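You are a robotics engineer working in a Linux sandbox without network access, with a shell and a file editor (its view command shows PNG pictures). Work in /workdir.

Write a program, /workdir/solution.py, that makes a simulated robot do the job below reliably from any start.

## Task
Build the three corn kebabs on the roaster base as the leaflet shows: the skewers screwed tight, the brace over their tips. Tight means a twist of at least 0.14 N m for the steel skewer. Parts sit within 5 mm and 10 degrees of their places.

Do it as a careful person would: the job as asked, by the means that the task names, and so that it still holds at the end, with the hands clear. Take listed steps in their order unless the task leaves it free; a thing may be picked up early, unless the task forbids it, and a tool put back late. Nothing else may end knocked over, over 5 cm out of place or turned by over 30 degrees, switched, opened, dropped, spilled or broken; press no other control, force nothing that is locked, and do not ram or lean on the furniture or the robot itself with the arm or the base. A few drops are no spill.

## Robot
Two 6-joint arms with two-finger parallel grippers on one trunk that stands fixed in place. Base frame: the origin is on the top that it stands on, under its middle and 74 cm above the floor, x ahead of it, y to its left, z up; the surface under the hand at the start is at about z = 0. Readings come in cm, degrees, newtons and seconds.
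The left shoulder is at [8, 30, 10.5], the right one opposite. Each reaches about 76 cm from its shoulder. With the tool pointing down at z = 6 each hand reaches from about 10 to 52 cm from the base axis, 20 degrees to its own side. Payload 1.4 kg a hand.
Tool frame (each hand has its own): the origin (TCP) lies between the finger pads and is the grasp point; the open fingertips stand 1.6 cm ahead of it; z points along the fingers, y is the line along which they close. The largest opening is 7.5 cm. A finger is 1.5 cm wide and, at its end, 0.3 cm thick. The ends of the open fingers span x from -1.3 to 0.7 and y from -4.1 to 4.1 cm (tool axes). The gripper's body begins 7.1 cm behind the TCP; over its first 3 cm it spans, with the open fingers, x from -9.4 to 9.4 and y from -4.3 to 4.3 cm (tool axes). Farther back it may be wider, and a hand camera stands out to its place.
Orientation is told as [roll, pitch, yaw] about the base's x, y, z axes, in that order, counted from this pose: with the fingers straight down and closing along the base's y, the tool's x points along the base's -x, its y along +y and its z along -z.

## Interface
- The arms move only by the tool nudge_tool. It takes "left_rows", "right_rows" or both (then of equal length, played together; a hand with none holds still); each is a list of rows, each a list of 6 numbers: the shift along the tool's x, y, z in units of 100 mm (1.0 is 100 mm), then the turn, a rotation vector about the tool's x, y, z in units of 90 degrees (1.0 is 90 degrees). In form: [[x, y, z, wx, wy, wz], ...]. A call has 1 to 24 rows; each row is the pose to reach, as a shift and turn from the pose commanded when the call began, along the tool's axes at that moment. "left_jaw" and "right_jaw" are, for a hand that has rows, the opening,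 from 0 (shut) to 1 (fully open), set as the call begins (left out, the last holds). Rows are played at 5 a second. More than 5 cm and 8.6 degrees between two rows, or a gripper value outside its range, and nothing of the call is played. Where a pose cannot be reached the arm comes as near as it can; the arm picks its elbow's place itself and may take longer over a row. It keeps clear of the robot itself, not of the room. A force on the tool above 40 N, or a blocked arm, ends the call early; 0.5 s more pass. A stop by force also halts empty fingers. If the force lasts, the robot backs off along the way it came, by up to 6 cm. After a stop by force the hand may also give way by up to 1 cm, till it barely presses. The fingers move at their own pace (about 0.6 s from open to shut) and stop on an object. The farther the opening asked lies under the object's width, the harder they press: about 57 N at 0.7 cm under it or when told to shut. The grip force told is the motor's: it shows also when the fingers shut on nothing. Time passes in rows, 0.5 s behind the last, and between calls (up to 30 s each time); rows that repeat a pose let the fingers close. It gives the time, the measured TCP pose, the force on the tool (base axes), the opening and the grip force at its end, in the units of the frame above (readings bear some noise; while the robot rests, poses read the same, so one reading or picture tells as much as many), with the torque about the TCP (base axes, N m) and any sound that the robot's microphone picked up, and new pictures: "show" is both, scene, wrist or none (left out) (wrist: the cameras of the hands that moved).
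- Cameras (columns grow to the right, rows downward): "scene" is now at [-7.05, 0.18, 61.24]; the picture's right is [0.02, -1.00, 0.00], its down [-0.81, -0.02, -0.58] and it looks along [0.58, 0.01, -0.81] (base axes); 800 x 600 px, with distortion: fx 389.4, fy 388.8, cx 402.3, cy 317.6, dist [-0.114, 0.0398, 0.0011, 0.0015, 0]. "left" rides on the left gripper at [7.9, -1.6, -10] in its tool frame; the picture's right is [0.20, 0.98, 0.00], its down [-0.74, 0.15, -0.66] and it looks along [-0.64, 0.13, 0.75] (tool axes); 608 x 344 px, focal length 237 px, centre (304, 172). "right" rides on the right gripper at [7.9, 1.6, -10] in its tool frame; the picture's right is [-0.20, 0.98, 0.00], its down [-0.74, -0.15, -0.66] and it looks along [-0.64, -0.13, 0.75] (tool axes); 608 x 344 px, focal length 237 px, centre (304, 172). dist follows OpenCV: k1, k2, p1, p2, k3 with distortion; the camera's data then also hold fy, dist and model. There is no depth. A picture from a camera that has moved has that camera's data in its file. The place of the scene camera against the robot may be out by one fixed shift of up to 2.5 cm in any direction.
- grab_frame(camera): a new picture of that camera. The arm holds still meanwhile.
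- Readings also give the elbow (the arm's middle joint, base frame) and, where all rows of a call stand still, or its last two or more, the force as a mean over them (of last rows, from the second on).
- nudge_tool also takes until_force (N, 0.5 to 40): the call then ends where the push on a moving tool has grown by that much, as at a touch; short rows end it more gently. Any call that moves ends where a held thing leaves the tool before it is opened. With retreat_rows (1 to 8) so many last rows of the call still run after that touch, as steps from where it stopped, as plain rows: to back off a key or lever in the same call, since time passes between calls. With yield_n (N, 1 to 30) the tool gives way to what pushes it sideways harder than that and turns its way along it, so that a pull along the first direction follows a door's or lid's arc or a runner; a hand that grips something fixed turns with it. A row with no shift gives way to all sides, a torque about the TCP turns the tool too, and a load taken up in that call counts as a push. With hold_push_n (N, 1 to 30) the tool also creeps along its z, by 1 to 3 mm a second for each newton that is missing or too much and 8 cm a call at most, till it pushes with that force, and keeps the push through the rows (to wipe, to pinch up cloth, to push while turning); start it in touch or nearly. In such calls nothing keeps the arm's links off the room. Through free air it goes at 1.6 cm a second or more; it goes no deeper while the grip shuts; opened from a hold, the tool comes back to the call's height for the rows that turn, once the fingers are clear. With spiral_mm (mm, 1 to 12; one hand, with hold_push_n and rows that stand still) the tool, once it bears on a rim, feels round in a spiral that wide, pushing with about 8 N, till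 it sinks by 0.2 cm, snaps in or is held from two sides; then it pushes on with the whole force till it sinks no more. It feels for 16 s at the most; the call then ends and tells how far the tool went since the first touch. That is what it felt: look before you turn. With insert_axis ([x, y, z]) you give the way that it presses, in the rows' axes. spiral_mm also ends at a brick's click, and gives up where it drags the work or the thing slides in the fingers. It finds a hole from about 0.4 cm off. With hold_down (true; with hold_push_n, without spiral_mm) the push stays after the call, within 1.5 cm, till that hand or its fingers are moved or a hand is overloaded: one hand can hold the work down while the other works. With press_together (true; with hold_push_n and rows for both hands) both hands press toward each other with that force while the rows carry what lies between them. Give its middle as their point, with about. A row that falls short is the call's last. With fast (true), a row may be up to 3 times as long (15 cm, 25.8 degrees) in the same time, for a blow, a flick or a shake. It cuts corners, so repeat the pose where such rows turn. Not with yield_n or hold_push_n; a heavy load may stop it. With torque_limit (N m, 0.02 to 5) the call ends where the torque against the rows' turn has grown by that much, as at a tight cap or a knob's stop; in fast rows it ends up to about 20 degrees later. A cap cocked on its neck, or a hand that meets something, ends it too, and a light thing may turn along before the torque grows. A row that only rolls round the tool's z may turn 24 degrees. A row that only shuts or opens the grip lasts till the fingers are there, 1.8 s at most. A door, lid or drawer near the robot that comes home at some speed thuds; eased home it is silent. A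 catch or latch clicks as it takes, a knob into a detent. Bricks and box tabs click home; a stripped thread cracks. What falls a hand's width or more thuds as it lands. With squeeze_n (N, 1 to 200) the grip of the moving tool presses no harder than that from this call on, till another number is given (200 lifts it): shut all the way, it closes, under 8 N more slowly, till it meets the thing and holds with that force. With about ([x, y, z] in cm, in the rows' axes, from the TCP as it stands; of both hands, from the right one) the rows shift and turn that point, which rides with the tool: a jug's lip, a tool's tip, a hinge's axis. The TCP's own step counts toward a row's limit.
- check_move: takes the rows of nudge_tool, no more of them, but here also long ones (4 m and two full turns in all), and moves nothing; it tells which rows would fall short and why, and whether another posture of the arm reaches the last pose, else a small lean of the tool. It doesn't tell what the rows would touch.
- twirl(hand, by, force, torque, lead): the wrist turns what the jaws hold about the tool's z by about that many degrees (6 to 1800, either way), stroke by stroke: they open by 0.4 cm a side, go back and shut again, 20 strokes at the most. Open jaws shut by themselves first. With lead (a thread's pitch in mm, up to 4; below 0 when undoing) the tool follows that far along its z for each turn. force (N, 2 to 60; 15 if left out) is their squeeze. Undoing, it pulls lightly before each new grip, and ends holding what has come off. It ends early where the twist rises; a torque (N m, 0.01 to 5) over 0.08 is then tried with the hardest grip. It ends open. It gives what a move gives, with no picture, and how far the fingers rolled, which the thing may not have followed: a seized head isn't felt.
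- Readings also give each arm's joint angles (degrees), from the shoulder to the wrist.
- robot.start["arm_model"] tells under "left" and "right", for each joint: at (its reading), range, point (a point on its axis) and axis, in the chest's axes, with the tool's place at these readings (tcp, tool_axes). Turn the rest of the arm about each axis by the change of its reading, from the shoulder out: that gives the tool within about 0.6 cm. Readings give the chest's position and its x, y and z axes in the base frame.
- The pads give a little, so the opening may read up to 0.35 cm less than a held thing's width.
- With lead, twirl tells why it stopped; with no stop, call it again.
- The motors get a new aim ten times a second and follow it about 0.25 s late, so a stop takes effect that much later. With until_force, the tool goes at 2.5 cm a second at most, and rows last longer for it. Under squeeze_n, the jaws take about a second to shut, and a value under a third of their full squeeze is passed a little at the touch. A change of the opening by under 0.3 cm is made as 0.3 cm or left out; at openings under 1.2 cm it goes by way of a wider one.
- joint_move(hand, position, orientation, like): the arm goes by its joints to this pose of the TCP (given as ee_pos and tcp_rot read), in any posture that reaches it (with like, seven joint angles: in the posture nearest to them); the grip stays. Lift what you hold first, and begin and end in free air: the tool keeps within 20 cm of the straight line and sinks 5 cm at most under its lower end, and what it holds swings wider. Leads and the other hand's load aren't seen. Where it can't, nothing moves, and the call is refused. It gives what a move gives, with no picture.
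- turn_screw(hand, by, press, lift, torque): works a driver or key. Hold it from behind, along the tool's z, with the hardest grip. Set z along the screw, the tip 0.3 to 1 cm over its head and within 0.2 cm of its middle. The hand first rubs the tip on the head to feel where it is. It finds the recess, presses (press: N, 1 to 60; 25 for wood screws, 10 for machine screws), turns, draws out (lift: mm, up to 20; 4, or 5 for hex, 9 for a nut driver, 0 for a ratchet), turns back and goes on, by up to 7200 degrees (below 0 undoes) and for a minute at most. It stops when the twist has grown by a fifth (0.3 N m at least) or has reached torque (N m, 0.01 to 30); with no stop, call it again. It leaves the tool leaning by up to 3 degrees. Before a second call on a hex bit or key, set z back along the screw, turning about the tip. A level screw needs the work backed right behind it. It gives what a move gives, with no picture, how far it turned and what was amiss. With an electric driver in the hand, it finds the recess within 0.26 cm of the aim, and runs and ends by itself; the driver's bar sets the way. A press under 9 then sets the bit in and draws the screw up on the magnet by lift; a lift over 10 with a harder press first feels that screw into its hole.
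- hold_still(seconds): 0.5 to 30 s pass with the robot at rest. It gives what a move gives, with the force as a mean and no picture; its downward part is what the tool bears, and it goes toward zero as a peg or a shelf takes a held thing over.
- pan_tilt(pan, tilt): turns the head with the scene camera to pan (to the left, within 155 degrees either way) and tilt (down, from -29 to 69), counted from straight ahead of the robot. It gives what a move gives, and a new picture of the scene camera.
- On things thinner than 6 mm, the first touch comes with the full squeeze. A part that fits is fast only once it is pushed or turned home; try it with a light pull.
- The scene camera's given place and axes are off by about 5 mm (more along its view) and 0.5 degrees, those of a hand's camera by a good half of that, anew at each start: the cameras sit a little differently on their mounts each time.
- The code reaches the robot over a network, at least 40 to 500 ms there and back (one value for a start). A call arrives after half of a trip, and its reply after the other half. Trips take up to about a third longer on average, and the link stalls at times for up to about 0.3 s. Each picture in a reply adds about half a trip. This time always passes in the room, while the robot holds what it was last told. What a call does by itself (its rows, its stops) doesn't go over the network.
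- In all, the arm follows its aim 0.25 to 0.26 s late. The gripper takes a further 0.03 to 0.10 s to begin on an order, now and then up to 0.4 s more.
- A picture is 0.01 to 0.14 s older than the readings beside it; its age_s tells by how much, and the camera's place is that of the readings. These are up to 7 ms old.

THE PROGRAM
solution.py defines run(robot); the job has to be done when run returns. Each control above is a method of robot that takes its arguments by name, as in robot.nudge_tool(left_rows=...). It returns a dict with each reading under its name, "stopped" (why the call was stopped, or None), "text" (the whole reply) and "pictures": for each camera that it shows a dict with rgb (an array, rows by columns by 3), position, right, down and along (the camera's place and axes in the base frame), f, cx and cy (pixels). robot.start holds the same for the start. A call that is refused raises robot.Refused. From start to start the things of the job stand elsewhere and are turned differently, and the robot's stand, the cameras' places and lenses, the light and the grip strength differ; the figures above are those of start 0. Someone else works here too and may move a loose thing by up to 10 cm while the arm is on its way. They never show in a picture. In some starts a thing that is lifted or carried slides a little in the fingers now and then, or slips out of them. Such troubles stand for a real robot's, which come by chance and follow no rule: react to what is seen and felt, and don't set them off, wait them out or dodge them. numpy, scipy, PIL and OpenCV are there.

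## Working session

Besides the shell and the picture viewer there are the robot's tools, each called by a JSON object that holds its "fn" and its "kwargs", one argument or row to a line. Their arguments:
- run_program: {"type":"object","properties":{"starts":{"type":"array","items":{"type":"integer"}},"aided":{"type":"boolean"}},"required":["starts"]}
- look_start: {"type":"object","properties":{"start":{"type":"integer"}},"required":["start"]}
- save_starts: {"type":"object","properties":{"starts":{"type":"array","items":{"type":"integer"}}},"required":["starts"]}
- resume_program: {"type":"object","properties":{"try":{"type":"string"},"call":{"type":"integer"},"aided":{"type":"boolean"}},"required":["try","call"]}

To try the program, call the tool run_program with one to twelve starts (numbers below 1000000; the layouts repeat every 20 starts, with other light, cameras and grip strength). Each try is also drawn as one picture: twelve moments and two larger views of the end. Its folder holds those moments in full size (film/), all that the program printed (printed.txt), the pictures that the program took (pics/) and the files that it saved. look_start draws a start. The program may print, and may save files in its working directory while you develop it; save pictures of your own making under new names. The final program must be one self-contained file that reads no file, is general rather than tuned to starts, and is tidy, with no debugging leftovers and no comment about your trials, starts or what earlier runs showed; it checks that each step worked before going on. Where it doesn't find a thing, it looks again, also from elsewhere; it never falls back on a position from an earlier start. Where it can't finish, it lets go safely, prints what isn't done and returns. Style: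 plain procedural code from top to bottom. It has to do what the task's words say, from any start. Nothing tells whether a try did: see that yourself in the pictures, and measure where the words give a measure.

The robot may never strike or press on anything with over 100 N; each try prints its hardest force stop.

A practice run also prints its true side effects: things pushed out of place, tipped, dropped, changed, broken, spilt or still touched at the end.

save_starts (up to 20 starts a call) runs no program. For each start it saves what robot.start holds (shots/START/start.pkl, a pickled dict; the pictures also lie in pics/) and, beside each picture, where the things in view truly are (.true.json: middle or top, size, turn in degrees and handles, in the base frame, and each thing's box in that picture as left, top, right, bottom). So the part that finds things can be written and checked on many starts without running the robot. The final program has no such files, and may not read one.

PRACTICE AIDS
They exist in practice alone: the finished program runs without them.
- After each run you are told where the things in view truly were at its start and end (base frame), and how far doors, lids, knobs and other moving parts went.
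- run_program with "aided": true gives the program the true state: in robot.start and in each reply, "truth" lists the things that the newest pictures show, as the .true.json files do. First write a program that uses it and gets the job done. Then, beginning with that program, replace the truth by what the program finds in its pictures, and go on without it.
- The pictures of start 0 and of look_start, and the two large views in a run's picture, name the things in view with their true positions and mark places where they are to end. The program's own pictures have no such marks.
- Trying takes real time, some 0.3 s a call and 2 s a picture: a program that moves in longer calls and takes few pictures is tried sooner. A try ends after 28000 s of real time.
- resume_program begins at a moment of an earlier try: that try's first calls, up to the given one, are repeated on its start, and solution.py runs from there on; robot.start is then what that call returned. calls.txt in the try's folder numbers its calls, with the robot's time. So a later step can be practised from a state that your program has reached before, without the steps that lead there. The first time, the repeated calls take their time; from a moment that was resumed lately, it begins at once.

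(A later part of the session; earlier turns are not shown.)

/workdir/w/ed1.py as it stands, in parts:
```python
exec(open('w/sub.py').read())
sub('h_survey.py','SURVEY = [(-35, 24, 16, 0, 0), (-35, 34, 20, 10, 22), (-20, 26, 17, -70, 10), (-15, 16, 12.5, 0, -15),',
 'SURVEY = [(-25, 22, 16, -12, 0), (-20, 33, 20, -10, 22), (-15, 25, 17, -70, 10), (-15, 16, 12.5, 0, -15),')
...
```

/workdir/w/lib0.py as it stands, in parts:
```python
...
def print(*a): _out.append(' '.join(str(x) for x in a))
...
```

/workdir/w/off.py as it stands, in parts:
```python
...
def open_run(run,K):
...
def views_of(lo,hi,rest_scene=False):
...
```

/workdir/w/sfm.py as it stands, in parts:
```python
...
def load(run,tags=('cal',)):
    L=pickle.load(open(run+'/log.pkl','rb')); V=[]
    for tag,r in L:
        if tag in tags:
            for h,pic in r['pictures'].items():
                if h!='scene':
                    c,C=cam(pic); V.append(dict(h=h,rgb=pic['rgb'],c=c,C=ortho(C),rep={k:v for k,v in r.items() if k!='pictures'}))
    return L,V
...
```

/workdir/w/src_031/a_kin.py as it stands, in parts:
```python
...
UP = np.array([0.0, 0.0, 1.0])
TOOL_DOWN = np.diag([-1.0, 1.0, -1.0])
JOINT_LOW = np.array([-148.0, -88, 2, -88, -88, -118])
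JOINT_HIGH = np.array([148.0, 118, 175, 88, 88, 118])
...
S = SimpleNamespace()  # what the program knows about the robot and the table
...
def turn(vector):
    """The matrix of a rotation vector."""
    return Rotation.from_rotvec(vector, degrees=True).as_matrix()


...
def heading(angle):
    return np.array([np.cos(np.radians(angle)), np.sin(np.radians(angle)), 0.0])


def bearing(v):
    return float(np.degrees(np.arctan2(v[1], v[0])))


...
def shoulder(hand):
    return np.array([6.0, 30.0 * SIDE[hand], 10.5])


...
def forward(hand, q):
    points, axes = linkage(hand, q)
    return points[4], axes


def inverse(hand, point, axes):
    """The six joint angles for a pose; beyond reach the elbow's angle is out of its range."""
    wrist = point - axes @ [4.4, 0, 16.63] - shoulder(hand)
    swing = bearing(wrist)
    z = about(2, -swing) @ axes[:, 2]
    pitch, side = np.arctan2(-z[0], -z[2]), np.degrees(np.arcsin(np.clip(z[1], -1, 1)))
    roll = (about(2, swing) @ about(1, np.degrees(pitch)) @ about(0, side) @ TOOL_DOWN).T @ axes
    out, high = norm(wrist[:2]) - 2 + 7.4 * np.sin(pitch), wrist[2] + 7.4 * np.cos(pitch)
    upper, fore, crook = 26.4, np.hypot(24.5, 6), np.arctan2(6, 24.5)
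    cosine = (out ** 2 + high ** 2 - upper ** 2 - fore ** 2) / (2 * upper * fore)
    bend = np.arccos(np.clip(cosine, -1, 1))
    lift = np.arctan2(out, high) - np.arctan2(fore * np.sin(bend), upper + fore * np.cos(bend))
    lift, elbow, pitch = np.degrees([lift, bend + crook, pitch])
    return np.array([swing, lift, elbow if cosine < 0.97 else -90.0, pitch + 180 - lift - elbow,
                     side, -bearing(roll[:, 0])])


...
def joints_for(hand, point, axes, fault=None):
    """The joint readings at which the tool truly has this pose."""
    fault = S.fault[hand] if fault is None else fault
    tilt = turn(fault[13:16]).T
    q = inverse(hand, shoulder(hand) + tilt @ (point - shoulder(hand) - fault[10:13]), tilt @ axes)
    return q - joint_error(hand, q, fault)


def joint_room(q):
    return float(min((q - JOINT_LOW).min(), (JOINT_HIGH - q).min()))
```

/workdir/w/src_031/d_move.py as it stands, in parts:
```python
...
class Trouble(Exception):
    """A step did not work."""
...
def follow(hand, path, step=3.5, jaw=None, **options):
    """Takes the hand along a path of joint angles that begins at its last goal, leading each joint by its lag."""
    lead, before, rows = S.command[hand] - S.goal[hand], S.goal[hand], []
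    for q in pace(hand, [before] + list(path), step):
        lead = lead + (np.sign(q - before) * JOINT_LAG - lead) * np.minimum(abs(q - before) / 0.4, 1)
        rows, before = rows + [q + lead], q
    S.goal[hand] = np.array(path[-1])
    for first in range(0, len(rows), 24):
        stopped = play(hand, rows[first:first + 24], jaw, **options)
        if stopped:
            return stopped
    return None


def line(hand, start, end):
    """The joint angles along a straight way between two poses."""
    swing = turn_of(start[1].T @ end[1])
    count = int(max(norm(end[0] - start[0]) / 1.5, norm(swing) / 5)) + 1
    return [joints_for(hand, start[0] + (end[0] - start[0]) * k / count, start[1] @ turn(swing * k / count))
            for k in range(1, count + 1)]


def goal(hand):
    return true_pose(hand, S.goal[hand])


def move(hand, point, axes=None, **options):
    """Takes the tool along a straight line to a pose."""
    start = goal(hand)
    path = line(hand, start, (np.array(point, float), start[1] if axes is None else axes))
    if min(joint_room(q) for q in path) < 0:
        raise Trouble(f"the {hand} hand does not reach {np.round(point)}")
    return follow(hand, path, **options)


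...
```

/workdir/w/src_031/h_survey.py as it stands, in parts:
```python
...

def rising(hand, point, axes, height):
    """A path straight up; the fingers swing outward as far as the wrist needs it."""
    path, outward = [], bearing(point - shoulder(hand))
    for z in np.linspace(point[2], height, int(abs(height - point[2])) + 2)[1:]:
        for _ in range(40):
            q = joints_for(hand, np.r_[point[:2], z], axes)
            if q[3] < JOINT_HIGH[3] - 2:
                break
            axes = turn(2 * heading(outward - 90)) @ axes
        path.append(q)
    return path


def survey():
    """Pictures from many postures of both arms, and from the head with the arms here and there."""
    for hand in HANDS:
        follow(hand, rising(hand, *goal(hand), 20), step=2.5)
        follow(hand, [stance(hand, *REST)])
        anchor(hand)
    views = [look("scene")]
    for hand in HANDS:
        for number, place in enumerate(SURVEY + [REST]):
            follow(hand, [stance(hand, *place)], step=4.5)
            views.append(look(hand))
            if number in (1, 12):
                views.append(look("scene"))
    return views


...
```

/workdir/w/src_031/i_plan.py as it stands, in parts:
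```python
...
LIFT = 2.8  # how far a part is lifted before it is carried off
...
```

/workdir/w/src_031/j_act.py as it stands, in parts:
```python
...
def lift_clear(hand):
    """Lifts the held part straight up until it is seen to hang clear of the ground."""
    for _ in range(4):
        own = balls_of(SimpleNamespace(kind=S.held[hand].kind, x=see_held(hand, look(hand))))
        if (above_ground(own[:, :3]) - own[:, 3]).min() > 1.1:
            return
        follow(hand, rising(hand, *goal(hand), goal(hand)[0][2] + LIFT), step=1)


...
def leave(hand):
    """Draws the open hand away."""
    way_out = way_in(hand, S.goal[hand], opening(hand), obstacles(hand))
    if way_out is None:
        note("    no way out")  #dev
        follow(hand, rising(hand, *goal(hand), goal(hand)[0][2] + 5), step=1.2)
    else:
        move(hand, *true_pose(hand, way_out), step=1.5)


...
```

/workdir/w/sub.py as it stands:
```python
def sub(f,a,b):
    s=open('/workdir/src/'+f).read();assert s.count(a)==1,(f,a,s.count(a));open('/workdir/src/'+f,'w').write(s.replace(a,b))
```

{"fn": "run_program", "kwargs": {
  "starts": [75,76,78,81,82,86,89,90,92,94,104,107]
}}

```text
start 75: the program ran to its end; ended at 1384 s after 837 calls; force stops 0; side effects: none; picture: runs/031_start75/film.png
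truly, at the start (base frame, cm): roaster base middle [41.3, -4.6, 1.2], turned -88.0 degrees; corn wheel middle [34.0, 12.3, 2.3], turned 157.0 degrees; corn wheel middle [42.9, 14.0, 2.3], turned 173.0 degrees; corn wheel middle [18.4, 10.4, 1.1], turned 42.0 degrees; zucchini round middle [28.8, -40.6, 2.1], turned 49.0 degrees; zucchini round middle [21.1, -20.3, 0.9], turned -83.0 degrees; zucchini round middle [38.5, -39.1, 2.1], turned 60.0 degrees; sausage round middle [20.1, -28.9, 1.0], turned -12.0 degrees; sausage round middle [36.0, -31.5, 2.2], turned -90.0 degrees; sausage round middle [52.1, -40.1, 1.0], turned -172.0 degrees; corn wheel middle [31.2, 29.4, 2.3], turned -19.0 degrees; corn wheel middle [34.4, 20.0, 2.3], turned -90.0 degrees; corn wheel middle [34.6, 37.0, 1.1], turned 27.0 degrees; skewer brace middle [49.9, 24.5, 3.5], turned 83.0 degrees; steel skewer middle [44.0, -23.7, 8.0], turned -90.0 degrees; steel skewer middle [44.0, -31.5, 8.0], turned -90.0 degrees
truly, at the end (base frame, cm): roaster base middle [41.3, -4.6, 1.2], turned -88.0 degrees; corn wheel middle [46.4, -4.3, 4.3], turned 128.0 degrees; corn wheel middle [38.4, -0.2, 4.3], turned 152.0 degrees; corn wheel middle [46.6, -4.5, 10.3], turned -9.0 degrees; zucchini round middle [38.8, -9.2, 6.3], turned 139.0 degrees; zucchini round middle [46.4, -4.4, 6.3], turned -22.0 degrees; zucchini round middle [38.5, -0.3, 6.3], turned 120.0 degrees; sausage round middle [38.4, -0.2, 8.2], turned 108.0 degrees; sausage round middle [46.4, -4.4, 8.2], turned -60.0 degrees; sausage round middle [38.8, -9.2, 8.2], turned -136.0 degrees; corn wheel middle [38.5, -0.2, 10.3], turned -148.0 degrees; corn wheel middle [38.8, -9.2, 4.3], turned -119.0 degrees; corn wheel middle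 [38.8, -9.2, 10.3], turned -43.0 degrees; skewer brace middle [40.5, -3.5, 13.4], turned 32.0 degrees; steel skewer middle [46.5, -4.4, 8.0], turned -65.0 degrees; steel skewer middle [38.5, -0.2, 8.0], turned -44.0 degrees

start 76: the program ran to its end; ended at 1412 s after 889 calls; force stops 0; side effects: none; picture: runs/031_start76/film.png
truly, at the start (base frame, cm): roaster base middle [39.4, 9.9, 1.2], turned -91.0 degrees; corn wheel middle [27.3, 40.3, 2.3], turned 84.0 degrees; corn wheel middle [17.4, 22.1, 1.1], turned -112.0 degrees; corn wheel middle [17.8, 46.7, 1.1], turned -135.0 degrees; zucchini round middle [23.2, -6.1, 2.1], turned -14.0 degrees; zucchini round middle [25.3, -30.1, 0.9], turned 47.0 degrees; zucchini round middle [48.7, -18.5, 1.7], turned -10.0 degrees; sausage round middle [18.6, -16.0, 1.0], turned 56.0 degrees; sausage round middle [35.2, -15.9, 2.2], turned -90.0 degrees; sausage round middle [29.5, -14.9, 2.2], turned -129.0 degrees; corn wheel middle [30.4, 52.6, 1.1], turned -1.0 degrees; corn wheel middle [35.7, 36.2, 2.3], turned -92.0 degrees; corn wheel middle [43.7, 28.3, 2.3], turned 139.0 degrees; skewer brace middle [50.0, 40.2, 3.2], turned -19.0 degrees; steel skewer middle [43.3, -8.2, 8.0], turned -90.0 degrees; steel skewer middle [43.2, -16.0, 8.0], turned -90.0 degrees
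truly, at the end (base frame, cm): roaster base middle [39.3, 9.9, 1.2], turned -91.0 degrees; corn wheel middle [44.4, 9.8, 10.3], turned 4.0 degrees; corn wheel middle [36.7, 14.6, 4.3], turned -24.0 degrees; corn wheel middle [36.7, 14.6, 10.3], turned 104.0 degrees; zucchini round middle [44.4, 9.9, 6.3], turned 15.0 degrees; zucchini round middle [36.6, 5.5, 6.3], turned 27.0 degrees; zucchini round middle [36.8, 14.5, 6.3], turned 20.0 degrees; sausage round middle [36.6, 5.5, 8.2], turned 6.0 degrees; sausage round middle [44.5, 9.9, 8.2], turned -60.0 degrees; sausage round middle [36.7, 14.6, 8.2], turned -100.0 degrees; corn wheel middle [36.6, 5.4, 10.3], turned -91.0 degrees; corn wheel middle [36.6, 5.6, 4.3], turned -142.0 degrees; corn wheel middle [44.5, 10.0, 4.3], turned 119.0 degrees; skewer brace middle [40.6, 9.9, 13.4], turned -92.0 degrees; steel skewer middle [44.5, 9.8, 8.0], turned -71.0 degrees; steel skewer middle [36.8, 14.5, 8.0], turned -38.0 degrees

start 78: the program ran to its end; ended at 1469 s after 1016 calls; force stops 0; side effects: none; picture: runs/031_start78/film.png
truly, at the start (base frame, cm): roaster base middle [33.0, 8.3, 1.2], turned -83.0 degrees; corn wheel middle [20.6, 24.1, 2.3], turned -31.0 degrees; corn wheel middle [14.3, 46.8, 1.1], turned 7.0 degrees; corn wheel middle [12.6, 22.0, 1.1], turned 165.0 degrees; zucchini round middle [12.1, -10.6, 0.9], turned -174.0 degrees; zucchini round middle [21.1, -17.3, 2.1], turned -135.0 degrees; zucchini round middle [23.0, -34.1, 0.9], turned -99.0 degrees; sausage round middle [13.5, -16.4, 1.0], turned -49.0 degrees; sausage round middle [31.0, -16.5, 2.2], turned -90.0 degrees; sausage round middle [27.7, -20.9, 2.2], turned -90.0 degrees; corn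 wheel middle [29.4, 35.0, 2.3], turned -90.0 degrees; corn wheel middle [29.8, 47.9, 2.0], turned -39.0 degrees; skewer brace middle [41.4, 30.4, 3.2], turned -74.0 degrees; steel skewer middle [39.0, -8.7, 8.0], turned -90.0 degrees; steel skewer middle [39.0, -16.5, 8.0], turned -90.0 degrees; steel skewer middle [39.0, -24.3, 8.0], turned -90.0 degrees
truly, at the end (base frame, cm): roaster base middle [32.9, 8.2, 1.2], turned -83.0 degrees; corn wheel middle [37.9, 8.9, 4.3], turned -130.0 degrees; corn wheel middle [38.1, 8.9, 10.3], turned -154.0 degrees; corn wheel middle [29.8, 12.4, 10.3], turned 113.0 degrees; zucchini round middle [38.0, 8.8, 6.3], turned 117.0 degrees; zucchini round middle [29.7, 12.3, 6.3], turned -165.0 degrees; zucchini round middle [30.8, 3.3, 6.3], turned 5.0 degrees; sausage round middle [30.8, 3.5, 8.2], turned -140.0 degrees; sausage round middle [29.8, 12.3, 8.2], turned -31.0 degrees; corn wheel middle [30.9, 3.4, 10.3], turned 82.0 degrees; corn wheel middle [29.7, 12.4, 4.3], turned -160.0 degrees; corn wheel middle [30.8, 3.5, 4.3], turned -132.0 degrees; skewer brace middle [34.2, 8.3, 13.4], turned -85.0 degrees; steel skewer middle [38.0, 8.9, 8.0], turned -61.0 degrees; steel skewer middle [29.7, 12.4, 8.0], turned -38.0 degrees; steel skewer middle [30.8, 3.4, 8.0], turned -43.0 degrees

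start 81: the program ran to its end; ended at 1197 s after 845 calls; force stops 0; side effects: none; picture: runs/031_start81/film.png
truly, at the start (base frame, cm): roaster base middle [36.1, 7.4, 1.2], turned -91.0 degrees; corn wheel middle [45.2, 24.8, 2.3], turned 151.0 degrees; corn wheel middle [17.5, 23.0, 1.1], turned -175.0 degrees; zucchini round middle [51.6, -25.6, 0.9], turned 180.0 degrees; zucchini round middle [49.8, -7.5, 1.6], turned 133.0 degrees; zucchini round middle [30.0, -22.2, 2.1], turned -148.0 degrees; sausage round middle [50.7, -17.2, 1.0], turned 122.0 degrees; sausage round middle [36.4, -17.0, 2.2], turned -87.0 degrees; sausage round middle [39.4, -24.7, 2.2], turned 49.0 degrees; corn wheel middle [35.6, 49.4, 1.9], turned 68.0 degrees; corn wheel middle [34.6, 36.2, 2.3], turned -93.0 degrees; corn wheel middle [29.1, 25.0, 2.3], turned -161.0 degrees; skewer brace middle [51.3, 40.4, 3.2], turned -76.0 degrees; steel skewer middle [43.9, -8.8, 8.0], turned -87.0 degrees; steel skewer middle [44.3, -16.6, 8.0], turned -87.0 degrees; steel skewer middle [44.7, -24.4, 8.0], turned -87.0 degrees
truly, at the end (base frame, cm): roaster base middle [36.0, 7.4, 1.2], turned -91.0 degrees; corn wheel middle [33.5, 11.9, 10.3], turned 20.0 degrees; corn wheel middle [33.5, 11.9, 4.3], turned 121.0 degrees; corn wheel middle [33.4, 2.9, 4.3], turned 94.0 degrees; zucchini round middle [33.3, 2.9, 6.3], turned -130.0 degrees; zucchini round middle [41.2, 7.3, 6.3], turned 175.0 degrees; zucchini round middle [33.4, 11.9, 6.3], turned -98.0 degrees; sausage round middle [33.6, 11.9, 8.2], turned 173.0 degrees; sausage round middle [33.3, 2.9, 8.2], turned 89.0 degrees; corn wheel middle [33.4, 2.9, 10.3], turned -39.0 degrees; corn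 wheel middle [41.2, 7.3, 10.3], turned -144.0 degrees; corn wheel middle [41.2, 7.3, 4.3], turned 159.0 degrees; skewer brace middle [37.3, 7.3, 13.4], turned -92.0 degrees; steel skewer middle [41.2, 7.3, 8.0], turned -74.0 degrees; steel skewer middle [33.5, 11.9, 8.0], turned -37.0 degrees; steel skewer middle [33.4, 2.9, 8.0], turned -40.0 degrees

start 82: the program ran to its end; ended at 1399 s after 891 calls; force stops 0; side effects: none; picture: runs/031_start82/film.png
truly, at the start (base frame, cm): roaster base middle [39.3, 4.6, 1.2], turned -92.0 degrees; corn wheel middle [18.8, 31.5, 1.1], turned 161.0 degrees; corn wheel middle [35.6, 46.9, 1.1], turned 13.0 degrees; corn wheel middle [17.7, 19.3, 1.1], turned -112.0 degrees; zucchini round middle [38.2, -9.8, 2.1], turned 18.0 degrees; zucchini round middle [19.7, -12.0, 0.9], turned 35.0 degrees; zucchini round middle [24.9, -34.8, 1.6], turned -162.0 degrees; sausage round middle [50.4, -11.2, 1.0], turned -174.0 degrees; sausage round middle [36.0, -21.5, 2.2], turned -90.0 degrees; sausage round middle [20.0, -20.3, 1.0], turned 18.0 degrees; corn wheel middle [44.0, 20.1, 2.3], turned -167.0 degrees; corn wheel middle [34.4, 30.0, 2.3], turned -90.0 degrees; corn wheel middle [30.2, 37.3, 2.3], turned 168.0 degrees; skewer brace middle [47.9, 36.6, 3.2], turned -16.0 degrees; steel skewer middle [44.0, -13.7, 8.0], turned -90.0 degrees; steel skewer middle [44.0, -21.5, 8.0], turned -90.0 degrees
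truly, at the end (base frame, cm): roaster base middle [39.1, 4.5, 1.2], turned -93.0 degrees; corn wheel middle [44.4, 4.2, 10.3], turned -148.0 degrees; corn wheel middle [36.3, 0.1, 10.3], turned -67.0 degrees; corn wheel middle [36.4, 0.0, 4.3], turned 167.0 degrees; zucchini round middle [44.4, 4.1, 6.3], turned 25.0 degrees; zucchini round middle [36.7, 9.0, 6.3], turned 76.0 degrees; zucchini round middle [36.3, 0.2, 6.3], turned -63.0 degrees; sausage round middle [44.2, 4.2, 8.2], turned -131.0 degrees; sausage round middle [36.7, 9.2, 8.2], turned -60.0 degrees; sausage round middle [36.3, 0.0, 8.2], turned 88.0 degrees; corn wheel middle [44.4, 4.2, 4.3], turned -177.0 degrees; corn wheel middle [36.7, 9.0, 4.3], turned -120.0 degrees; corn wheel middle [36.8, 9.0, 10.3], turned 108.0 degrees; skewer brace middle [40.4, 4.4, 13.4], turned -93.0 degrees; steel skewer middle [44.3, 4.2, 8.0], turned -61.0 degrees; steel skewer middle [36.7, 9.1, 8.0], turned -40.0 degrees

start 86: the program ran to its end; ended at 1203 s after 1014 calls; force stops 0; side effects: none; picture: runs/031_start86/film.png
truly, at the start (base frame, cm): roaster base middle [32.7, 18.5, 1.2], turned -90.0 degrees; corn wheel middle [43.1, 33.6, 2.3], turned 60.0 degrees; corn wheel middle [27.3, 36.8, 2.3], turned -76.0 degrees; zucchini round middle [15.0, 3.7, 0.9], turned -164.0 degrees; zucchini round middle [23.2, -17.0, 2.1], turned 163.0 degrees; zucchini round middle [33.3, -14.6, 2.1], turned -21.0 degrees; sausage round middle [46.7, -8.0, 1.0], turned -21.0 degrees; sausage round middle [31.0, -6.5, 2.2], turned -90.0 degrees; sausage round middle [22.3, -22.9, 1.0], turned 81.0 degrees; corn wheel middle [36.7, 58.5, 1.8], turned -102.0 degrees; corn wheel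 middle [29.4, 45.0, 2.3], turned -90.0 degrees; corn wheel middle [14.3, 48.7, 1.1], turned -82.0 degrees; skewer brace middle [39.6, 45.0, 3.2], turned -90.0 degrees; steel skewer middle [39.0, 1.3, 8.0], turned -90.0 degrees; steel skewer middle [39.0, -6.5, 8.0], turned -90.0 degrees; steel skewer middle [39.0, -14.3, 8.0], turned -90.0 degrees
truly, at the end (base frame, cm): roaster base middle [32.7, 18.5, 1.2], turned -90.0 degrees; corn wheel middle [30.2, 23.0, 4.3], turned 25.0 degrees; corn wheel middle [30.0, 14.1, 10.3], turned -168.0 degrees; corn wheel middle [37.9, 18.5, 4.3], turned -146.0 degrees; zucchini round middle [30.0, 23.0, 6.3], turned -125.0 degrees; zucchini round middle [30.0, 14.0, 6.3], turned -128.0 degrees; zucchini round middle [37.8, 18.6, 6.3], turned 20.0 degrees; sausage round middle [37.8, 18.5, 8.2], turned -10.0 degrees; sausage round middle [30.0, 23.1, 8.2], turned -61.0 degrees; sausage round middle [30.0, 13.9, 8.2], turned -179.0 degrees; corn wheel middle [38.0, 18.5, 10.3], turned -174.0 degrees; corn wheel middle [30.0, 14.1, 4.3], turned -161.0 degrees; corn wheel middle [30.1, 23.0, 10.3], turned -98.0 degrees; skewer brace middle [33.8, 18.5, 13.4], turned -90.0 degrees; steel skewer middle [30.1, 23.0, 8.0], turned -44.0 degrees; steel skewer middle [37.9, 18.5, 8.0], turned -56.0 degrees

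start 89: the program ran to its end; ended at 1404 s after 1103 calls; force stops 0; side effects: none; picture: runs/031_start89/film.png
truly, at the start (base frame, cm): roaster base middle [36.6, 5.6, 1.2], turned -89.0 degrees; corn wheel middle [18.5, 23.6, 1.1], turned 103.0 degrees; corn wheel middle [45.2, 40.7, 2.3], turned 115.0 degrees; corn wheel middle [33.7, 46.2, 1.1], turned 12.0 degrees; zucchini round middle [33.8, -28.4, 2.1], turned 132.0 degrees; zucchini round middle [52.7, -30.0, 0.9], turned 15.0 degrees; zucchini round middle [23.9, -22.6, 2.1], turned 104.0 degrees; sausage round middle [35.4, -9.8, 2.2], turned -22.0 degrees; sausage round middle [34.3, -21.2, 2.2], turned -89.0 degrees; sausage round middle [26.0, -37.7, 1.0], turned 34.0 degrees; corn wheel middle [18.8, 32.2, 1.1], turned -143.0 degrees; corn wheel middle [34.4, 30.0, 2.3], turned -90.0 degrees; corn wheel middle [19.6, 43.6, 1.1], turned 92.0 degrees; skewer brace middle [44.6, 30.0, 3.2], turned -90.0 degrees; steel skewer middle [42.2, -13.2, 8.0], turned -89.0 degrees; steel skewer middle [42.3, -21.0, 8.0], turned -89.0 degrees
truly, at the end (base frame, cm): roaster base middle [36.6, 5.7, 1.2], turned -90.0 degrees; corn wheel middle [34.0, 10.2, 4.3], turned 173.0 degrees; corn wheel middle [33.9, 1.2, 4.3], turned 55.0 degrees; corn wheel middle [41.8, 5.7, 10.3], turned -69.0 degrees; zucchini round middle [34.1, 10.2, 6.3], turned -177.0 degrees; zucchini round middle [34.0, 1.1, 6.3], turned 65.0 degrees; zucchini round middle [41.8, 5.7, 6.3], turned 163.0 degrees; sausage round middle [34.1, 10.2, 8.2], turned -57.0 degrees; sausage round middle [34.0, 1.1, 8.2], turned 133.0 degrees; corn wheel middle [33.9, 1.1, 10.3], turned 115.0 degrees; corn wheel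 middle [41.8, 5.7, 4.3], turned -130.0 degrees; corn wheel middle [34.0, 10.1, 10.3], turned -49.0 degrees; skewer brace middle [37.9, 5.7, 13.4], turned -90.0 degrees; steel skewer middle [41.8, 5.6, 8.0], turned -63.0 degrees; steel skewer middle [34.1, 10.2, 8.0], turned -42.0 degrees; steel skewer middle [34.0, 1.2, 8.0], turned -30.0 degrees

start 90: the program ran to its end; ended at 1206 s after 2833 calls; force stops 0; side effects: kebab zucchini0 is still touched; picture: runs/031_start90/film.png
truly, at the start (base frame, cm): roaster base middle [39.6, 13.5, 1.2], turned -91.0 degrees; corn wheel middle [21.9, 52.4, 1.1], turned 132.0 degrees; corn wheel middle [17.9, 26.2, 1.1], turned -123.0 degrees; corn wheel middle [42.6, 52.4, 1.8], turned 62.0 degrees; zucchini round middle [34.1, -21.2, 2.1], turned -166.0 degrees; zucchini round middle [34.7, -4.1, 2.1], turned -169.0 degrees; zucchini round middle [26.8, -26.9, 1.5], turned -65.0 degrees; sausage round middle [49.9, -15.1, 1.6], turned -57.0 degrees; sausage round middle [35.5, -12.4, 2.2], turned -86.0 degrees; sausage round middle [20.6, -1.0, 1.5], turned 91.0 degrees; corn wheel middle [29.7, 28.3, 2.3], turned -106.0 degrees; corn wheel middle [34.7, 39.3, 2.3], turned -94.0 degrees; corn wheel middle [22.7, 37.7, 1.9], turned 74.0 degrees; skewer brace middle [45.4, 33.1, 3.2], turned -60.0 degrees; steel skewer middle [43.0, -4.1, 8.0], turned -86.0 degrees; steel skewer middle [43.5, -11.8, 8.0], turned -86.0 degrees
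truly, at the end (base frame, cm): roaster base middle [39.6, 13.4, 1.2], turned -91.0 degrees; corn wheel middle [21.9, 52.4, 1.1], turned 132.0 degrees; corn wheel middle [17.9, 26.2, 1.1], turned -123.0 degrees; zucchini round middle [18.4, 5.1, 58.4], turned -146.0 degrees; zucchini round middle [44.7, 13.4, 6.3], turned -139.0 degrees; zucchini round middle [26.8, -27.0, 1.5], turned -65.0 degrees; sausage round middle [49.9, -15.2, 1.6], turned -56.0 degrees; sausage round middle [35.5, -12.4, 2.2], turned -86.0 degrees; sausage round middle [20.6, -1.0, 1.5], turned 91.0 degrees; corn wheel middle [44.8, 13.2, 4.3], turned 154.0 degrees; corn wheel middle [37.0, 18.0, 4.3], turned -144.0 degrees; corn wheel middle [36.9, 8.9, 4.3], turned -87.0 degrees; skewer brace middle [45.4, 33.1, 3.2], turned -60.0 degrees; steel skewer middle [44.8, 13.3, 8.0], turned -62.0 degrees; steel skewer middle [37.0, 18.0, 8.0], turned -46.0 degrees; steel skewer middle [36.9, 9.0, 8.0], turned -45.0 degrees
Not done, because the left hand finds no free way. Still to be put on: zucchini, zucchini, sausage, sausage, sausage, corn, corn, corn, brace.
The hands are not back at rest, because the left hand finds no free way.

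start 92: the program ran to its end; ended at 1355 s after 980 calls; force stops 0; side effects: none; picture: runs/031_start92/film.png
truly, at the start (base frame, cm): roaster base middle [37.7, -6.8, 1.2], turned -91.0 degrees; corn wheel middle [20.4, 29.8, 1.1], turned 98.0 degrees; corn wheel middle [18.5, 19.8, 1.1], turned -122.0 degrees; corn wheel middle [34.7, 26.9, 2.3], turned 119.0 degrees; zucchini round middle [32.0, -21.8, 2.1], turned 70.0 degrees; zucchini round middle [16.9, -18.9, 0.9], turned -27.0 degrees; sausage round middle [27.2, -29.0, 2.2], turned -107.0 degrees; sausage round middle [36.0, -31.5, 2.2], turned -90.0 degrees; sausage round middle [50.3, -27.1, 1.0], turned 161.0 degrees; corn wheel middle [27.7, 37.4, 1.1], turned 179.0 degrees; corn wheel middle [34.4, 20.0, 2.3], turned -90.0 degrees; corn wheel middle [27.6, 24.9, 2.3], turned -88.0 degrees; skewer brace middle [47.6, 16.3, 3.2], turned -90.0 degrees; steel skewer middle [44.0, -23.7, 8.0], turned -90.0 degrees; steel skewer middle [44.0, -31.5, 8.0], turned -90.0 degrees; steel skewer middle [44.0, -39.3, 8.0], turned -90.0 degrees
truly, at the end (base frame, cm): roaster base middle [37.7, -6.8, 1.2], turned -91.0 degrees; corn wheel middle [35.0, -2.3, 10.3], turned 109.0 degrees; corn wheel middle [35.1, -2.2, 4.3], turned 158.0 degrees; corn wheel middle [42.8, -6.9, 10.3], turned 89.0 degrees; zucchini round middle [42.8, -6.9, 6.3], turned 89.0 degrees; zucchini round middle [35.0, -2.2, 6.3], turned -107.0 degrees; zucchini round middle [34.9, -11.2, 6.3], turned -109.0 degrees; sausage round middle [35.1, -2.1, 8.2], turned -36.0 degrees; sausage round middle [34.9, -11.3, 8.2], turned -60.0 degrees; sausage round middle [42.8, -6.8, 8.2], turned -169.0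 degrees; corn wheel middle [35.0, -11.3, 10.3], turned 79.0 degrees; corn wheel middle [42.8, -6.9, 4.3], turned -120.0 degrees; corn wheel middle [34.9, -11.2, 4.3], turned -157.0 degrees; skewer brace middle [38.9, -6.8, 13.4], turned -92.0 degrees; steel skewer middle [42.9, -6.8, 8.0], turned -62.0 degrees; steel skewer middle [35.1, -2.2, 8.0], turned -41.0 degrees

start 94: the program ran to its end; ended at 1308 s after 920 calls; force stops 0; side effects: none; picture: runs/031_start94/film.png
truly, at the start (base frame, cm): roaster base middle [37.8, 15.0, 1.2], turned -99.0 degrees; corn wheel middle [48.0, 31.9, 2.3], turned -162.0 degrees; corn wheel middle [16.9, 32.5, 1.1], turned 32.0 degrees; corn wheel middle [23.7, 32.7, 2.3], turned 0.0 degrees; zucchini round middle [18.6, -19.9, 0.9], turned 57.0 degrees; zucchini round middle [26.6, -27.9, 0.9], turned 142.0 degrees; zucchini round middle [50.2, -13.1, 1.5], turned -110.0 degrees; sausage round middle [17.3, -11.3, 1.0], turned -99.0 degrees; sausage round middle [36.0, -11.5, 2.2], turned -90.0 degrees; sausage round middle [49.6, -20.3, 1.7], turned -164.0 degrees; corn wheel middle [36.2, 55.8, 1.1], turned 138.0 degrees; corn wheel middle [34.4, 40.0, 2.3], turned -90.0 degrees; corn wheel middle [33.8, 30.6, 2.3], turned -105.0 degrees; skewer brace middle [48.1, 44.7, 3.2], turned -143.0 degrees; steel skewer middle [44.0, -3.7, 8.0], turned -90.0 degrees; steel skewer middle [44.0, -11.5, 8.0], turned -90.0 degrees
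truly, at the end (base frame, cm): roaster base middle [37.8, 15.0, 1.2], turned -99.0 degrees; corn wheel middle [42.8, 14.3, 4.3], turned 178.0 degrees; corn wheel middle [34.5, 10.9, 10.3], turned -17.0 degrees; corn wheel middle [34.5, 11.0, 4.3], turned 20.0 degrees; zucchini round middle [42.8, 14.2, 6.3], turned 176.0 degrees; zucchini round middle [34.5, 10.9, 6.3], turned -139.0 degrees; zucchini round middle [35.9, 19.7, 6.3], turned -95.0 degrees; sausage round middle [42.8, 14.3, 8.2], turned -38.0 degrees; sausage round middle [35.8, 19.9, 8.2], turned -60.0 degrees; sausage round middle [34.4, 10.9, 8.2], turned -136.0 degrees; corn wheel middle [42.9, 14.2, 10.3], turned 70.0 degrees; corn wheel middle [35.8, 19.8, 10.3], turned -130.0 degrees; corn wheel middle [35.9, 19.9, 4.3], turned -125.0 degrees; skewer brace middle [36.9, 14.0, 13.4], turned 141.0 degrees; steel skewer middle [35.9, 19.8, 8.0], turned -52.0 degrees; steel skewer middle [42.9, 14.2, 8.0], turned -54.0 degrees

start 104: the program ran to its end; ended at 1252 s after 814 calls; force stops 0; side effects: none; picture: runs/031_start104/film.png
truly, at the start (base frame, cm): roaster base middle [39.8, 8.5, 1.2], turned -94.0 degrees; corn wheel middle [29.2, 52.4, 1.1], turned 63.0 degrees; corn wheel middle [38.3, 50.4, 1.1], turned -32.0 degrees; corn wheel middle [46.5, 24.4, 2.3], turned 39.0 degrees; zucchini round middle [19.5, -6.8, 0.9], turned 2.0 degrees; zucchini round middle [32.8, -23.5, 2.1], turned 46.0 degrees; zucchini round middle [24.8, -16.3, 0.9], turned -79.0 degrees; sausage round middle [24.0, -31.7, 1.0], turned 16.0 degrees; sausage round middle [39.7, -17.1, 2.2], turned -90.0 degrees; sausage round middle [53.2, -16.1, 1.7], turned -131.0 degrees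; corn wheel middle [20.8, 32.2, 1.1], turned -68.0 degrees; corn wheel middle [34.4, 35.0, 2.3], turned -90.0 degrees; corn wheel middle [23.0, 21.4, 1.8], turned -2.0 degrees; skewer brace middle [46.1, 36.6, 3.2], turned -99.0 degrees; steel skewer middle [47.7, -9.3, 8.0], turned -90.0 degrees; steel skewer middle [47.7, -17.1, 8.0], turned -90.0 degrees
truly, at the end (base frame, cm): roaster base middle [39.7, 8.5, 1.2], turned -94.0 degrees; corn wheel middle [36.8, 4.1, 10.3], turned -25.0 degrees; corn wheel middle [37.4, 13.1, 10.3], turned -136.0 degrees; corn wheel middle [44.9, 8.1, 4.3], turned 9.0 degrees; zucchini round middle [44.8, 8.2, 6.3], turned 43.0 degrees; zucchini round middle [36.8, 4.1, 6.3], turned 76.0 degrees; zucchini round middle [37.4, 13.2, 6.3], turned -89.0 degrees; sausage round middle [36.7, 4.2, 8.2], turned 5.0 degrees; sausage round middle [45.0, 8.2, 8.2], turned -70.0 degrees; sausage round middle [37.4, 13.1, 8.2], turned -115.0 degrees; corn wheel middle [44.8, 8.1, 10.3], turned -56.0 degrees; corn wheel middle [36.7, 4.2, 4.3], turned -140.0 degrees; corn wheel middle [37.4, 13.2, 4.3], turned 59.0 degrees; skewer brace middle [41.0, 8.3, 13.4], turned -95.0 degrees; steel skewer middle [44.9, 8.1, 8.0], turned -61.0 degrees; steel skewer middle [37.5, 13.1, 8.0], turned -42.0 degrees

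start 107: the program ran to its end; ended at 1445 s after 1000 calls; force stops 0; side effects: none; picture: runs/031_start107/film.png
truly, at the start (base frame, cm): roaster base middle [37.5, -6.0, 1.2], turned -90.0 degrees; corn wheel middle [39.1, 9.4, 2.3], turned -53.0 degrees; corn wheel middle [18.8, 18.0, 1.1], turned -146.0 degrees; corn wheel middle [33.1, 26.4, 2.3], turned -79.0 degrees; zucchini round middle [23.2, -21.2, 2.1], turned 41.0 degrees; zucchini round middle [34.0, -22.8, 2.1], turned 8.0 degrees; zucchini round middle [27.8, -27.5, 2.1], turned -155.0 degrees; sausage round middle [32.6, 5.5, 1.5], turned 2.0 degrees; sausage round middle [34.9, -32.0, 2.2], turned -86.0 degrees; sausage round middle [52.0, -36.3, 1.0], turned -55.0 degrees; corn wheel middle [19.4, 28.8, 1.1], turned -7.0 degrees; corn wheel middle [34.4, 20.0, 2.3], turned -90.0 degrees; corn wheel middle [31.0, 37.3, 1.1], turned 167.0 degrees; skewer brace middle [46.7, 30.4, 3.2], turned -47.0 degrees; steel skewer middle [42.4, -23.7, 8.0], turned -86.0 degrees; steel skewer middle [42.9, -31.5, 8.0], turned -86.0 degrees
truly, at the end (base frame, cm): roaster base middle [37.5, -6.0, 1.2], turned -90.0 degrees; corn wheel middle [42.6, -6.0, 4.3], turned -72.0 degrees; corn wheel middle [34.9, -10.6, 4.3], turned 154.0 degrees; corn wheel middle [42.6, -6.0, 10.3], turned -119.0 degrees; zucchini round middle [34.8, -1.5, 6.3], turned 1.0 degrees; zucchini round middle [42.6, -6.0, 6.3], turned 25.0 degrees; zucchini round middle [34.9, -10.6, 6.3], turned -95.0 degrees; sausage round middle [34.8, -10.4, 8.2], turned -115.0 degrees; sausage round middle [42.7, -6.0, 8.2], turned -57.0 degrees; sausage round middle [34.8, -1.5, 8.2], turned 5.0 degrees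; corn wheel middle [34.8, -1.5, 10.3], turned -136.0 degrees; corn wheel middle [34.8, -1.5, 4.3], turned -99.0 degrees; corn wheel middle [34.9, -10.6, 10.3], turned 86.0 degrees; skewer brace middle [38.9, -6.1, 13.4], turned -90.0 degrees; steel skewer middle [42.7, -6.0, 8.0], turned -59.0 degrees; steel skewer middle [34.9, -1.5, 8.0], turned -40.0 degrees
```

```bash
cd /workdir && ls runs/031_start90 && wc -l runs/031_start90/calls.txt && awk '{print $0}' runs/031_start90/calls.txt | grep -v check_move | tail -45 | cut -c1-260
```

```text
calls.txt
film
film.png
pics
printed.txt
solution.py
2833 runs/031_start90/calls.txt
673 908.5 s nudge_tool
674 910.3 s nudge_tool
675 910.4 s grab_frame
676 912.1 s nudge_tool
677 913.3 s nudge_tool
678 914.1 s nudge_tool
679 914.9 s nudge_tool
680 918.3 s nudge_tool
681 918.3 s grab_frame
682 920.2 s nudge_tool
683 920.3 s grab_frame
684 923.7 s nudge_tool
685 925.1 s nudge_tool
686 925.2 s grab_frame
687 925.3 s grab_frame
688 927.5 s nudge_tool
689 928.3 s nudge_tool
690 928.4 s grab_frame
691 928.5 s grab_frame
692 930.8 s nudge_tool
693 930.9 s grab_frame
694 934.1 s nudge_tool
695 935.5 s nudge_tool
696 935.6 s grab_frame
697 937.5 s nudge_tool
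698 939.8 s nudge_tool
699 941.4 s nudge_tool
700 944.1 s nudge_tool
701 944.2 s grab_frame
702 946.0 s nudge_tool
703 947.2 s nudge_tool
704 950.6 s nudge_tool
705 950.7 s grab_frame
706 956.4 s nudge_tool
707 961.8 s nudge_tool
708 966.2 s nudge_tool
709 966.3 s grab_frame
739 975.5 s grab_frame
1013 1005.4 s grab_frame
1231 1030.3 s grab_frame
1518 1061.8 s grab_frame
1803 1092.3 s grab_frame
2059 1120.3 s grab_frame
2331 1149.7 s grab_frame
2570 1176.4 s grab_frame
```

View /workdir/runs/031_start90/film.png

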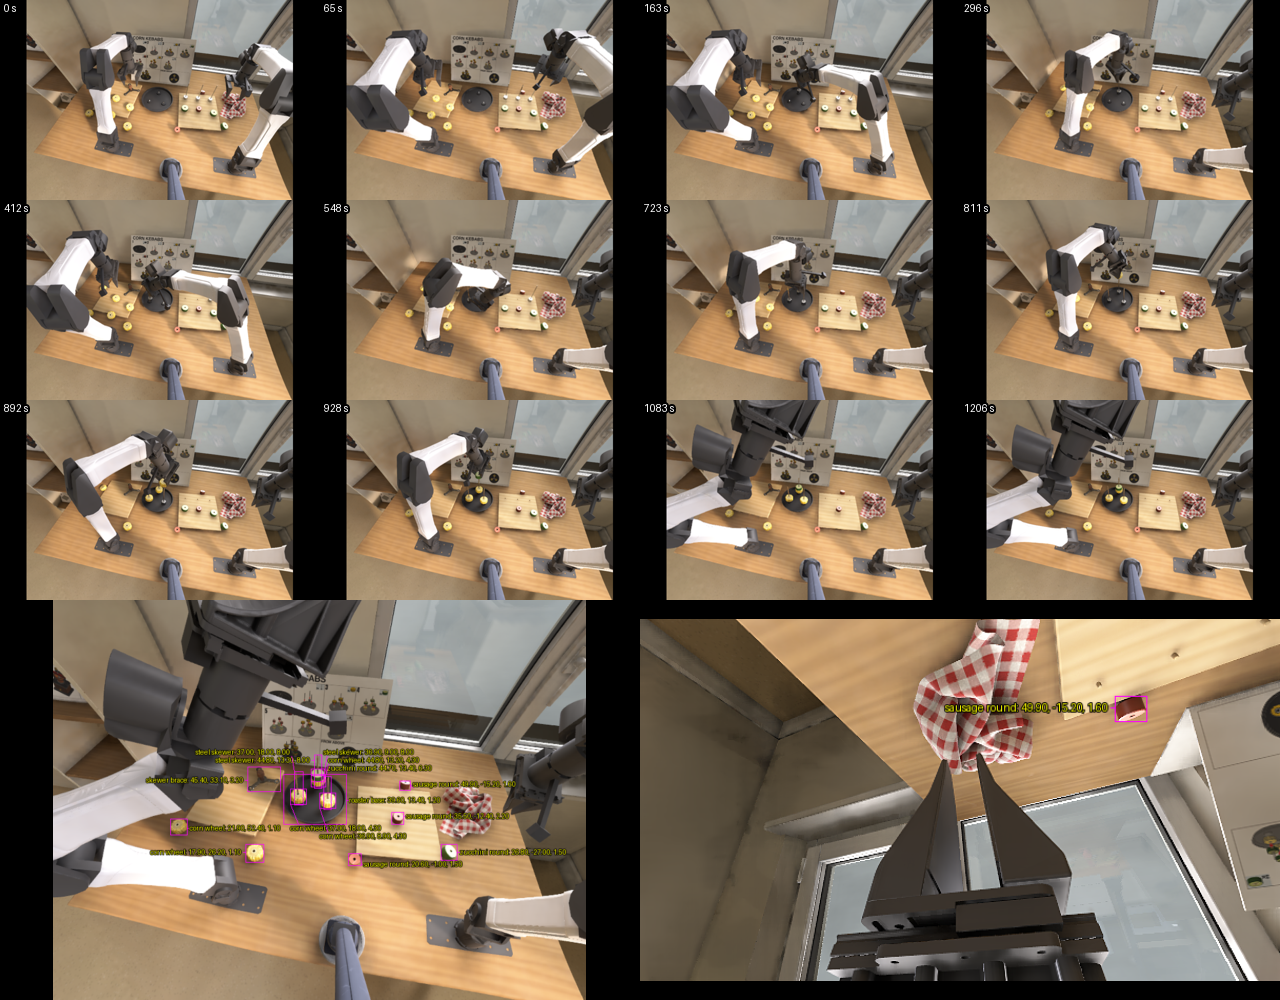

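```bash
cd /workdir && ls runs/031_start90/pics | tail -30 | grep png | tr '\n' ' '; cat > w/t82.py <<'E'
exec(open('/workdir/w/off.py').read())
open_run('031',90) if os.path.exists('/workdir/shots/90') else print('no shots')
E
for f in $(ls runs/031_start90/pics/*.json | tail -14); do python3 -c "
import json,sys,numpy as np
p=json.load(open('$f')); print('$f'.split('/')[-1], np.round(p['position'],1), np.round(p['along'],2))"; done
```

```text
704_left.png 708_left.png 712_left.png 718_left.png 720_left.png 723_left.png 724_scene.png 727_left.png 728_scene.png 730_left.png 733_left.png 738_left.png 742_left.png 746_left.png 776_left.png 708_left.json [25.2 13.  13. ] [ 0.88 -0.35 -0.31]
712_left.json [25.2  3.4 12.9] [ 0.71 -0.65 -0.28]
718_left.json [25.3  3.3  8.2] [ 0.71 -0.65 -0.28]
720_left.json [25.2  3.5 11. ] [ 0.71 -0.65 -0.29]
723_left.json [32.4 15.9 24.3] [ 0.93 -0.21 -0.29]
724_scene.json [-7.3  1.6 61.2] [ 0.57  0.1  -0.82]
727_left.json [32.4 15.9 21.8] [ 0.94 -0.21 -0.27]
728_scene.json [-7.3  1.6 61.2] [ 0.57  0.1  -0.82]
730_left.json [32.4 15.9 20.3] [ 0.94 -0.21 -0.28]
733_left.json [32.3 15.8 12.2] [ 0.94 -0.21 -0.28]
738_left.json [27.  -8.5 12.7] [ 0.45 -0.85 -0.26]
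742_left.json [ 27.9 -11.5   8.5] [ 0.45 -0.85 -0.28]
746_left.json [18.5  6.1 46.4] [-0.07  0.11  0.99]
776_left.json [18.5  6.1 46.4] [-0.07  0.11  0.99]
```

{"fn": "save_starts", "kwargs": {
  "starts": [75,76,78,81,82,86,89,90,92,94,104,107]
}}

```text
shots/75: start.pkl, pics/000_scene.true.json, pics/000_right.true.json, pics/000_left.true.json
shots/76: start.pkl, pics/000_scene.true.json, pics/000_right.true.json, pics/000_left.true.json
shots/78: start.pkl, pics/000_scene.true.json, pics/000_right.true.json, pics/000_left.true.json
shots/81: start.pkl, pics/000_scene.true.json, pics/000_right.true.json, pics/000_left.true.json
shots/82: start.pkl, pics/000_scene.true.json, pics/000_right.true.json, pics/000_left.true.json
shots/86: start.pkl, pics/000_scene.true.json, pics/000_right.true.json, pics/000_left.true.json
shots/89: start.pkl, pics/000_scene.true.json, pics/000_right.true.json, pics/000_left.true.json
shots/90: start.pkl, pics/000_scene.true.json, pics/000_right.true.json, pics/000_left.true.json
shots/92: start.pkl, pics/000_scene.true.json, pics/000_right.true.json, pics/000_left.true.json
shots/94: start.pkl, pics/000_scene.true.json, pics/000_right.true.json, pics/000_left.true.json
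shots/104: start.pkl, pics/000_scene.true.json, pics/000_right.true.json, pics/000_left.true.json
shots/107: start.pkl, pics/000_scene.true.json, pics/000_right.true.json, pics/000_left.true.json
```

```bash
cd /workdir && cat > w/t82.py <<'E'
exec(open('/workdir/w/off.py').read())
np.set_printoptions(precision=1,suppress=True,linewidth=150)
open_run('031',90)
for v in views_of(733,746):
    if v.name=='left':
        q=v.arms['left'][0]; print(v.n,q)
q=[v for v in views_of(742,742)][0].arms['left'][0]
S.goal['left']=q
for t in rising('left',*goal('left'),goal('left')[0][2]+LIFT): print(t, joint_room(t))
E
python3 w/t82.py
```

```text
733 [-24.8  12.8 103.8  30.8   3.2   2.4]
738 [-61.1  46.7  51.   48.5  -4.   -8.6]
742 [-61.8  58.9  38.4  49.9  -3.5  -8.1]
746 [-61.4 -37.7 117.8 -46.5  -3.8  -7.8]
[-61.8  59.6  35.   52.6  -3.5  -8.1] 33.00642691354475
[-61.8  60.6  30.8  55.7  -3.5  -8.1] 28.771680985274774
[-61.8  62.9 -90.   59.8  -3.5  -8.1] -91.95065543930822
```

```bash
cd /workdir && cat > w/ed2.py <<'E'
exec(open('w/sub.py').read())
sub('a_kin.py','JOINT_LOW = np.array([-148.0, -88, 2, -88, -88, -118])','JOINT_LOW = np.array([-148.0, -88, 26, -88, -88, -118])')
sub('a_kin.py','''    return np.array([swing, lift, elbow if cosine < 0.97 else -90.0, pitch + 180 - lift - elbow,
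                     side, -bearing(roll[:, 0])])''','''    return np.array([swing, lift, elbow, pitch + 180 - lift - elbow, side, -bearing(roll[:, 0])])''')
sub('a_kin.py','beyond reach the elbow\'s angle is out of its range.','beyond reach the elbow is stretched past its range.')
sub('d_move.py','''    lead, before, rows = S.command[hand] - S.goal[hand], S.goal[hand], []
''','''    if min(map(joint_room, path)) < min(joint_room(S.goal[hand]), 0):
        raise Trouble(f"the {hand} hand does not reach {np.round(forward(hand, path[-1])[0])}")
    lead, before, rows = S.command[hand] - S.goal[hand], S.goal[hand], []
''')
sub('d_move.py','''    path = line(hand, start, (np.array(point, float), start[1] if axes is None else axes))
    if min(joint_room(q) for q in path) < 0:
        raise Trouble(f"the {hand} hand does not reach {np.round(point)}")
    return follow(hand, path, **options)''','''    return follow(hand, line(hand, start, (np.array(point, float), start[1] if axes is None else axes)), **options)''')
sub('h_survey.py','''def rising(hand, point, axes, height):
    """A path straight up; the fingers swing outward as far as the wrist needs it."""
    path, outward = [], bearing(point - shoulder(hand))
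    for z in np.linspace(point[2], height, int(abs(height - point[2])) + 2)[1:]:
        for _ in range(40):
            q = joints_for(hand, np.r_[point[:2], z], axes)
            if q[3] < JOINT_HIGH[3] - 2:
                break
            axes = turn(2 * heading(outward - 90)) @ axes
        path.append(q)
    return path
''','''def rise(hand, by, step):
    """Takes the hand up, as far as it can go; it draws in, or its fingers swing outward, where the joints need it."""
    (point, axes), path = goal(hand), [S.goal[hand]]
    outward = bearing(point - shoulder(hand))
    for z in np.linspace(0, by, int(abs(by)) + 2)[1:]:
        for _ in range(20):
            q = joints_for(hand, point + z * UP, axes)
            if q[2] < JOINT_LOW[2] + 2:
                point = point - 0.1 * heading(outward)
            elif q[3] > JOINT_HIGH[3] - 2:
                axes = turn(2 * heading(outward - 90)) @ axes
        if joint_room(q) < 0:
            break
        path.append(q)
    follow(hand, path, step)
''')
sub('h_survey.py','follow(hand, rising(hand, *goal(hand), 20), step=2.5)','rise(hand, 20 - goal(hand)[0][2], 2.5)')
sub('j_act.py','follow(hand, rising(hand, *goal(hand), goal(hand)[0][2] + LIFT), step=1)','rise(hand, LIFT, 1)')
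sub('j_act.py','follow(hand, rising(hand, *goal(hand), goal(hand)[0][2] + 5), step=1.2)','rise(hand, 5, 1.2)')
E
python3 w/ed2.py; grep -n "rising\|follow(" src/*.py
```

```text
src/d_move.py:65:def follow(hand, path, step=3.5, jaw=None, **options):
src/d_move.py:96:    return follow(hand, line(hand, start, (np.array(point, float), start[1] if axes is None else axes)), **options)
src/g_room.py:190:            stopped = follow(hand, stage, step=3 if part else 4, jaw=width)
src/h_survey.py:32:    follow(hand, path, step)
src/h_survey.py:39:        follow(hand, [stance(hand, *REST)])
src/h_survey.py:44:            follow(hand, [stance(hand, *place)], step=4.5)
src/j_act.py:231:        follow(hand, [joints_for(hand, point, axes) for point in points], step=0.22)
src/j_act.py:325:        follow(hand, path[at::-1])
src/j_act.py:331:        stopped = follow(hand, path, **options)
src/j_act.py:338:    follow(hand, path[at:plan.door] + path[at:plan.door:-1] + [path[plan.door]])
```

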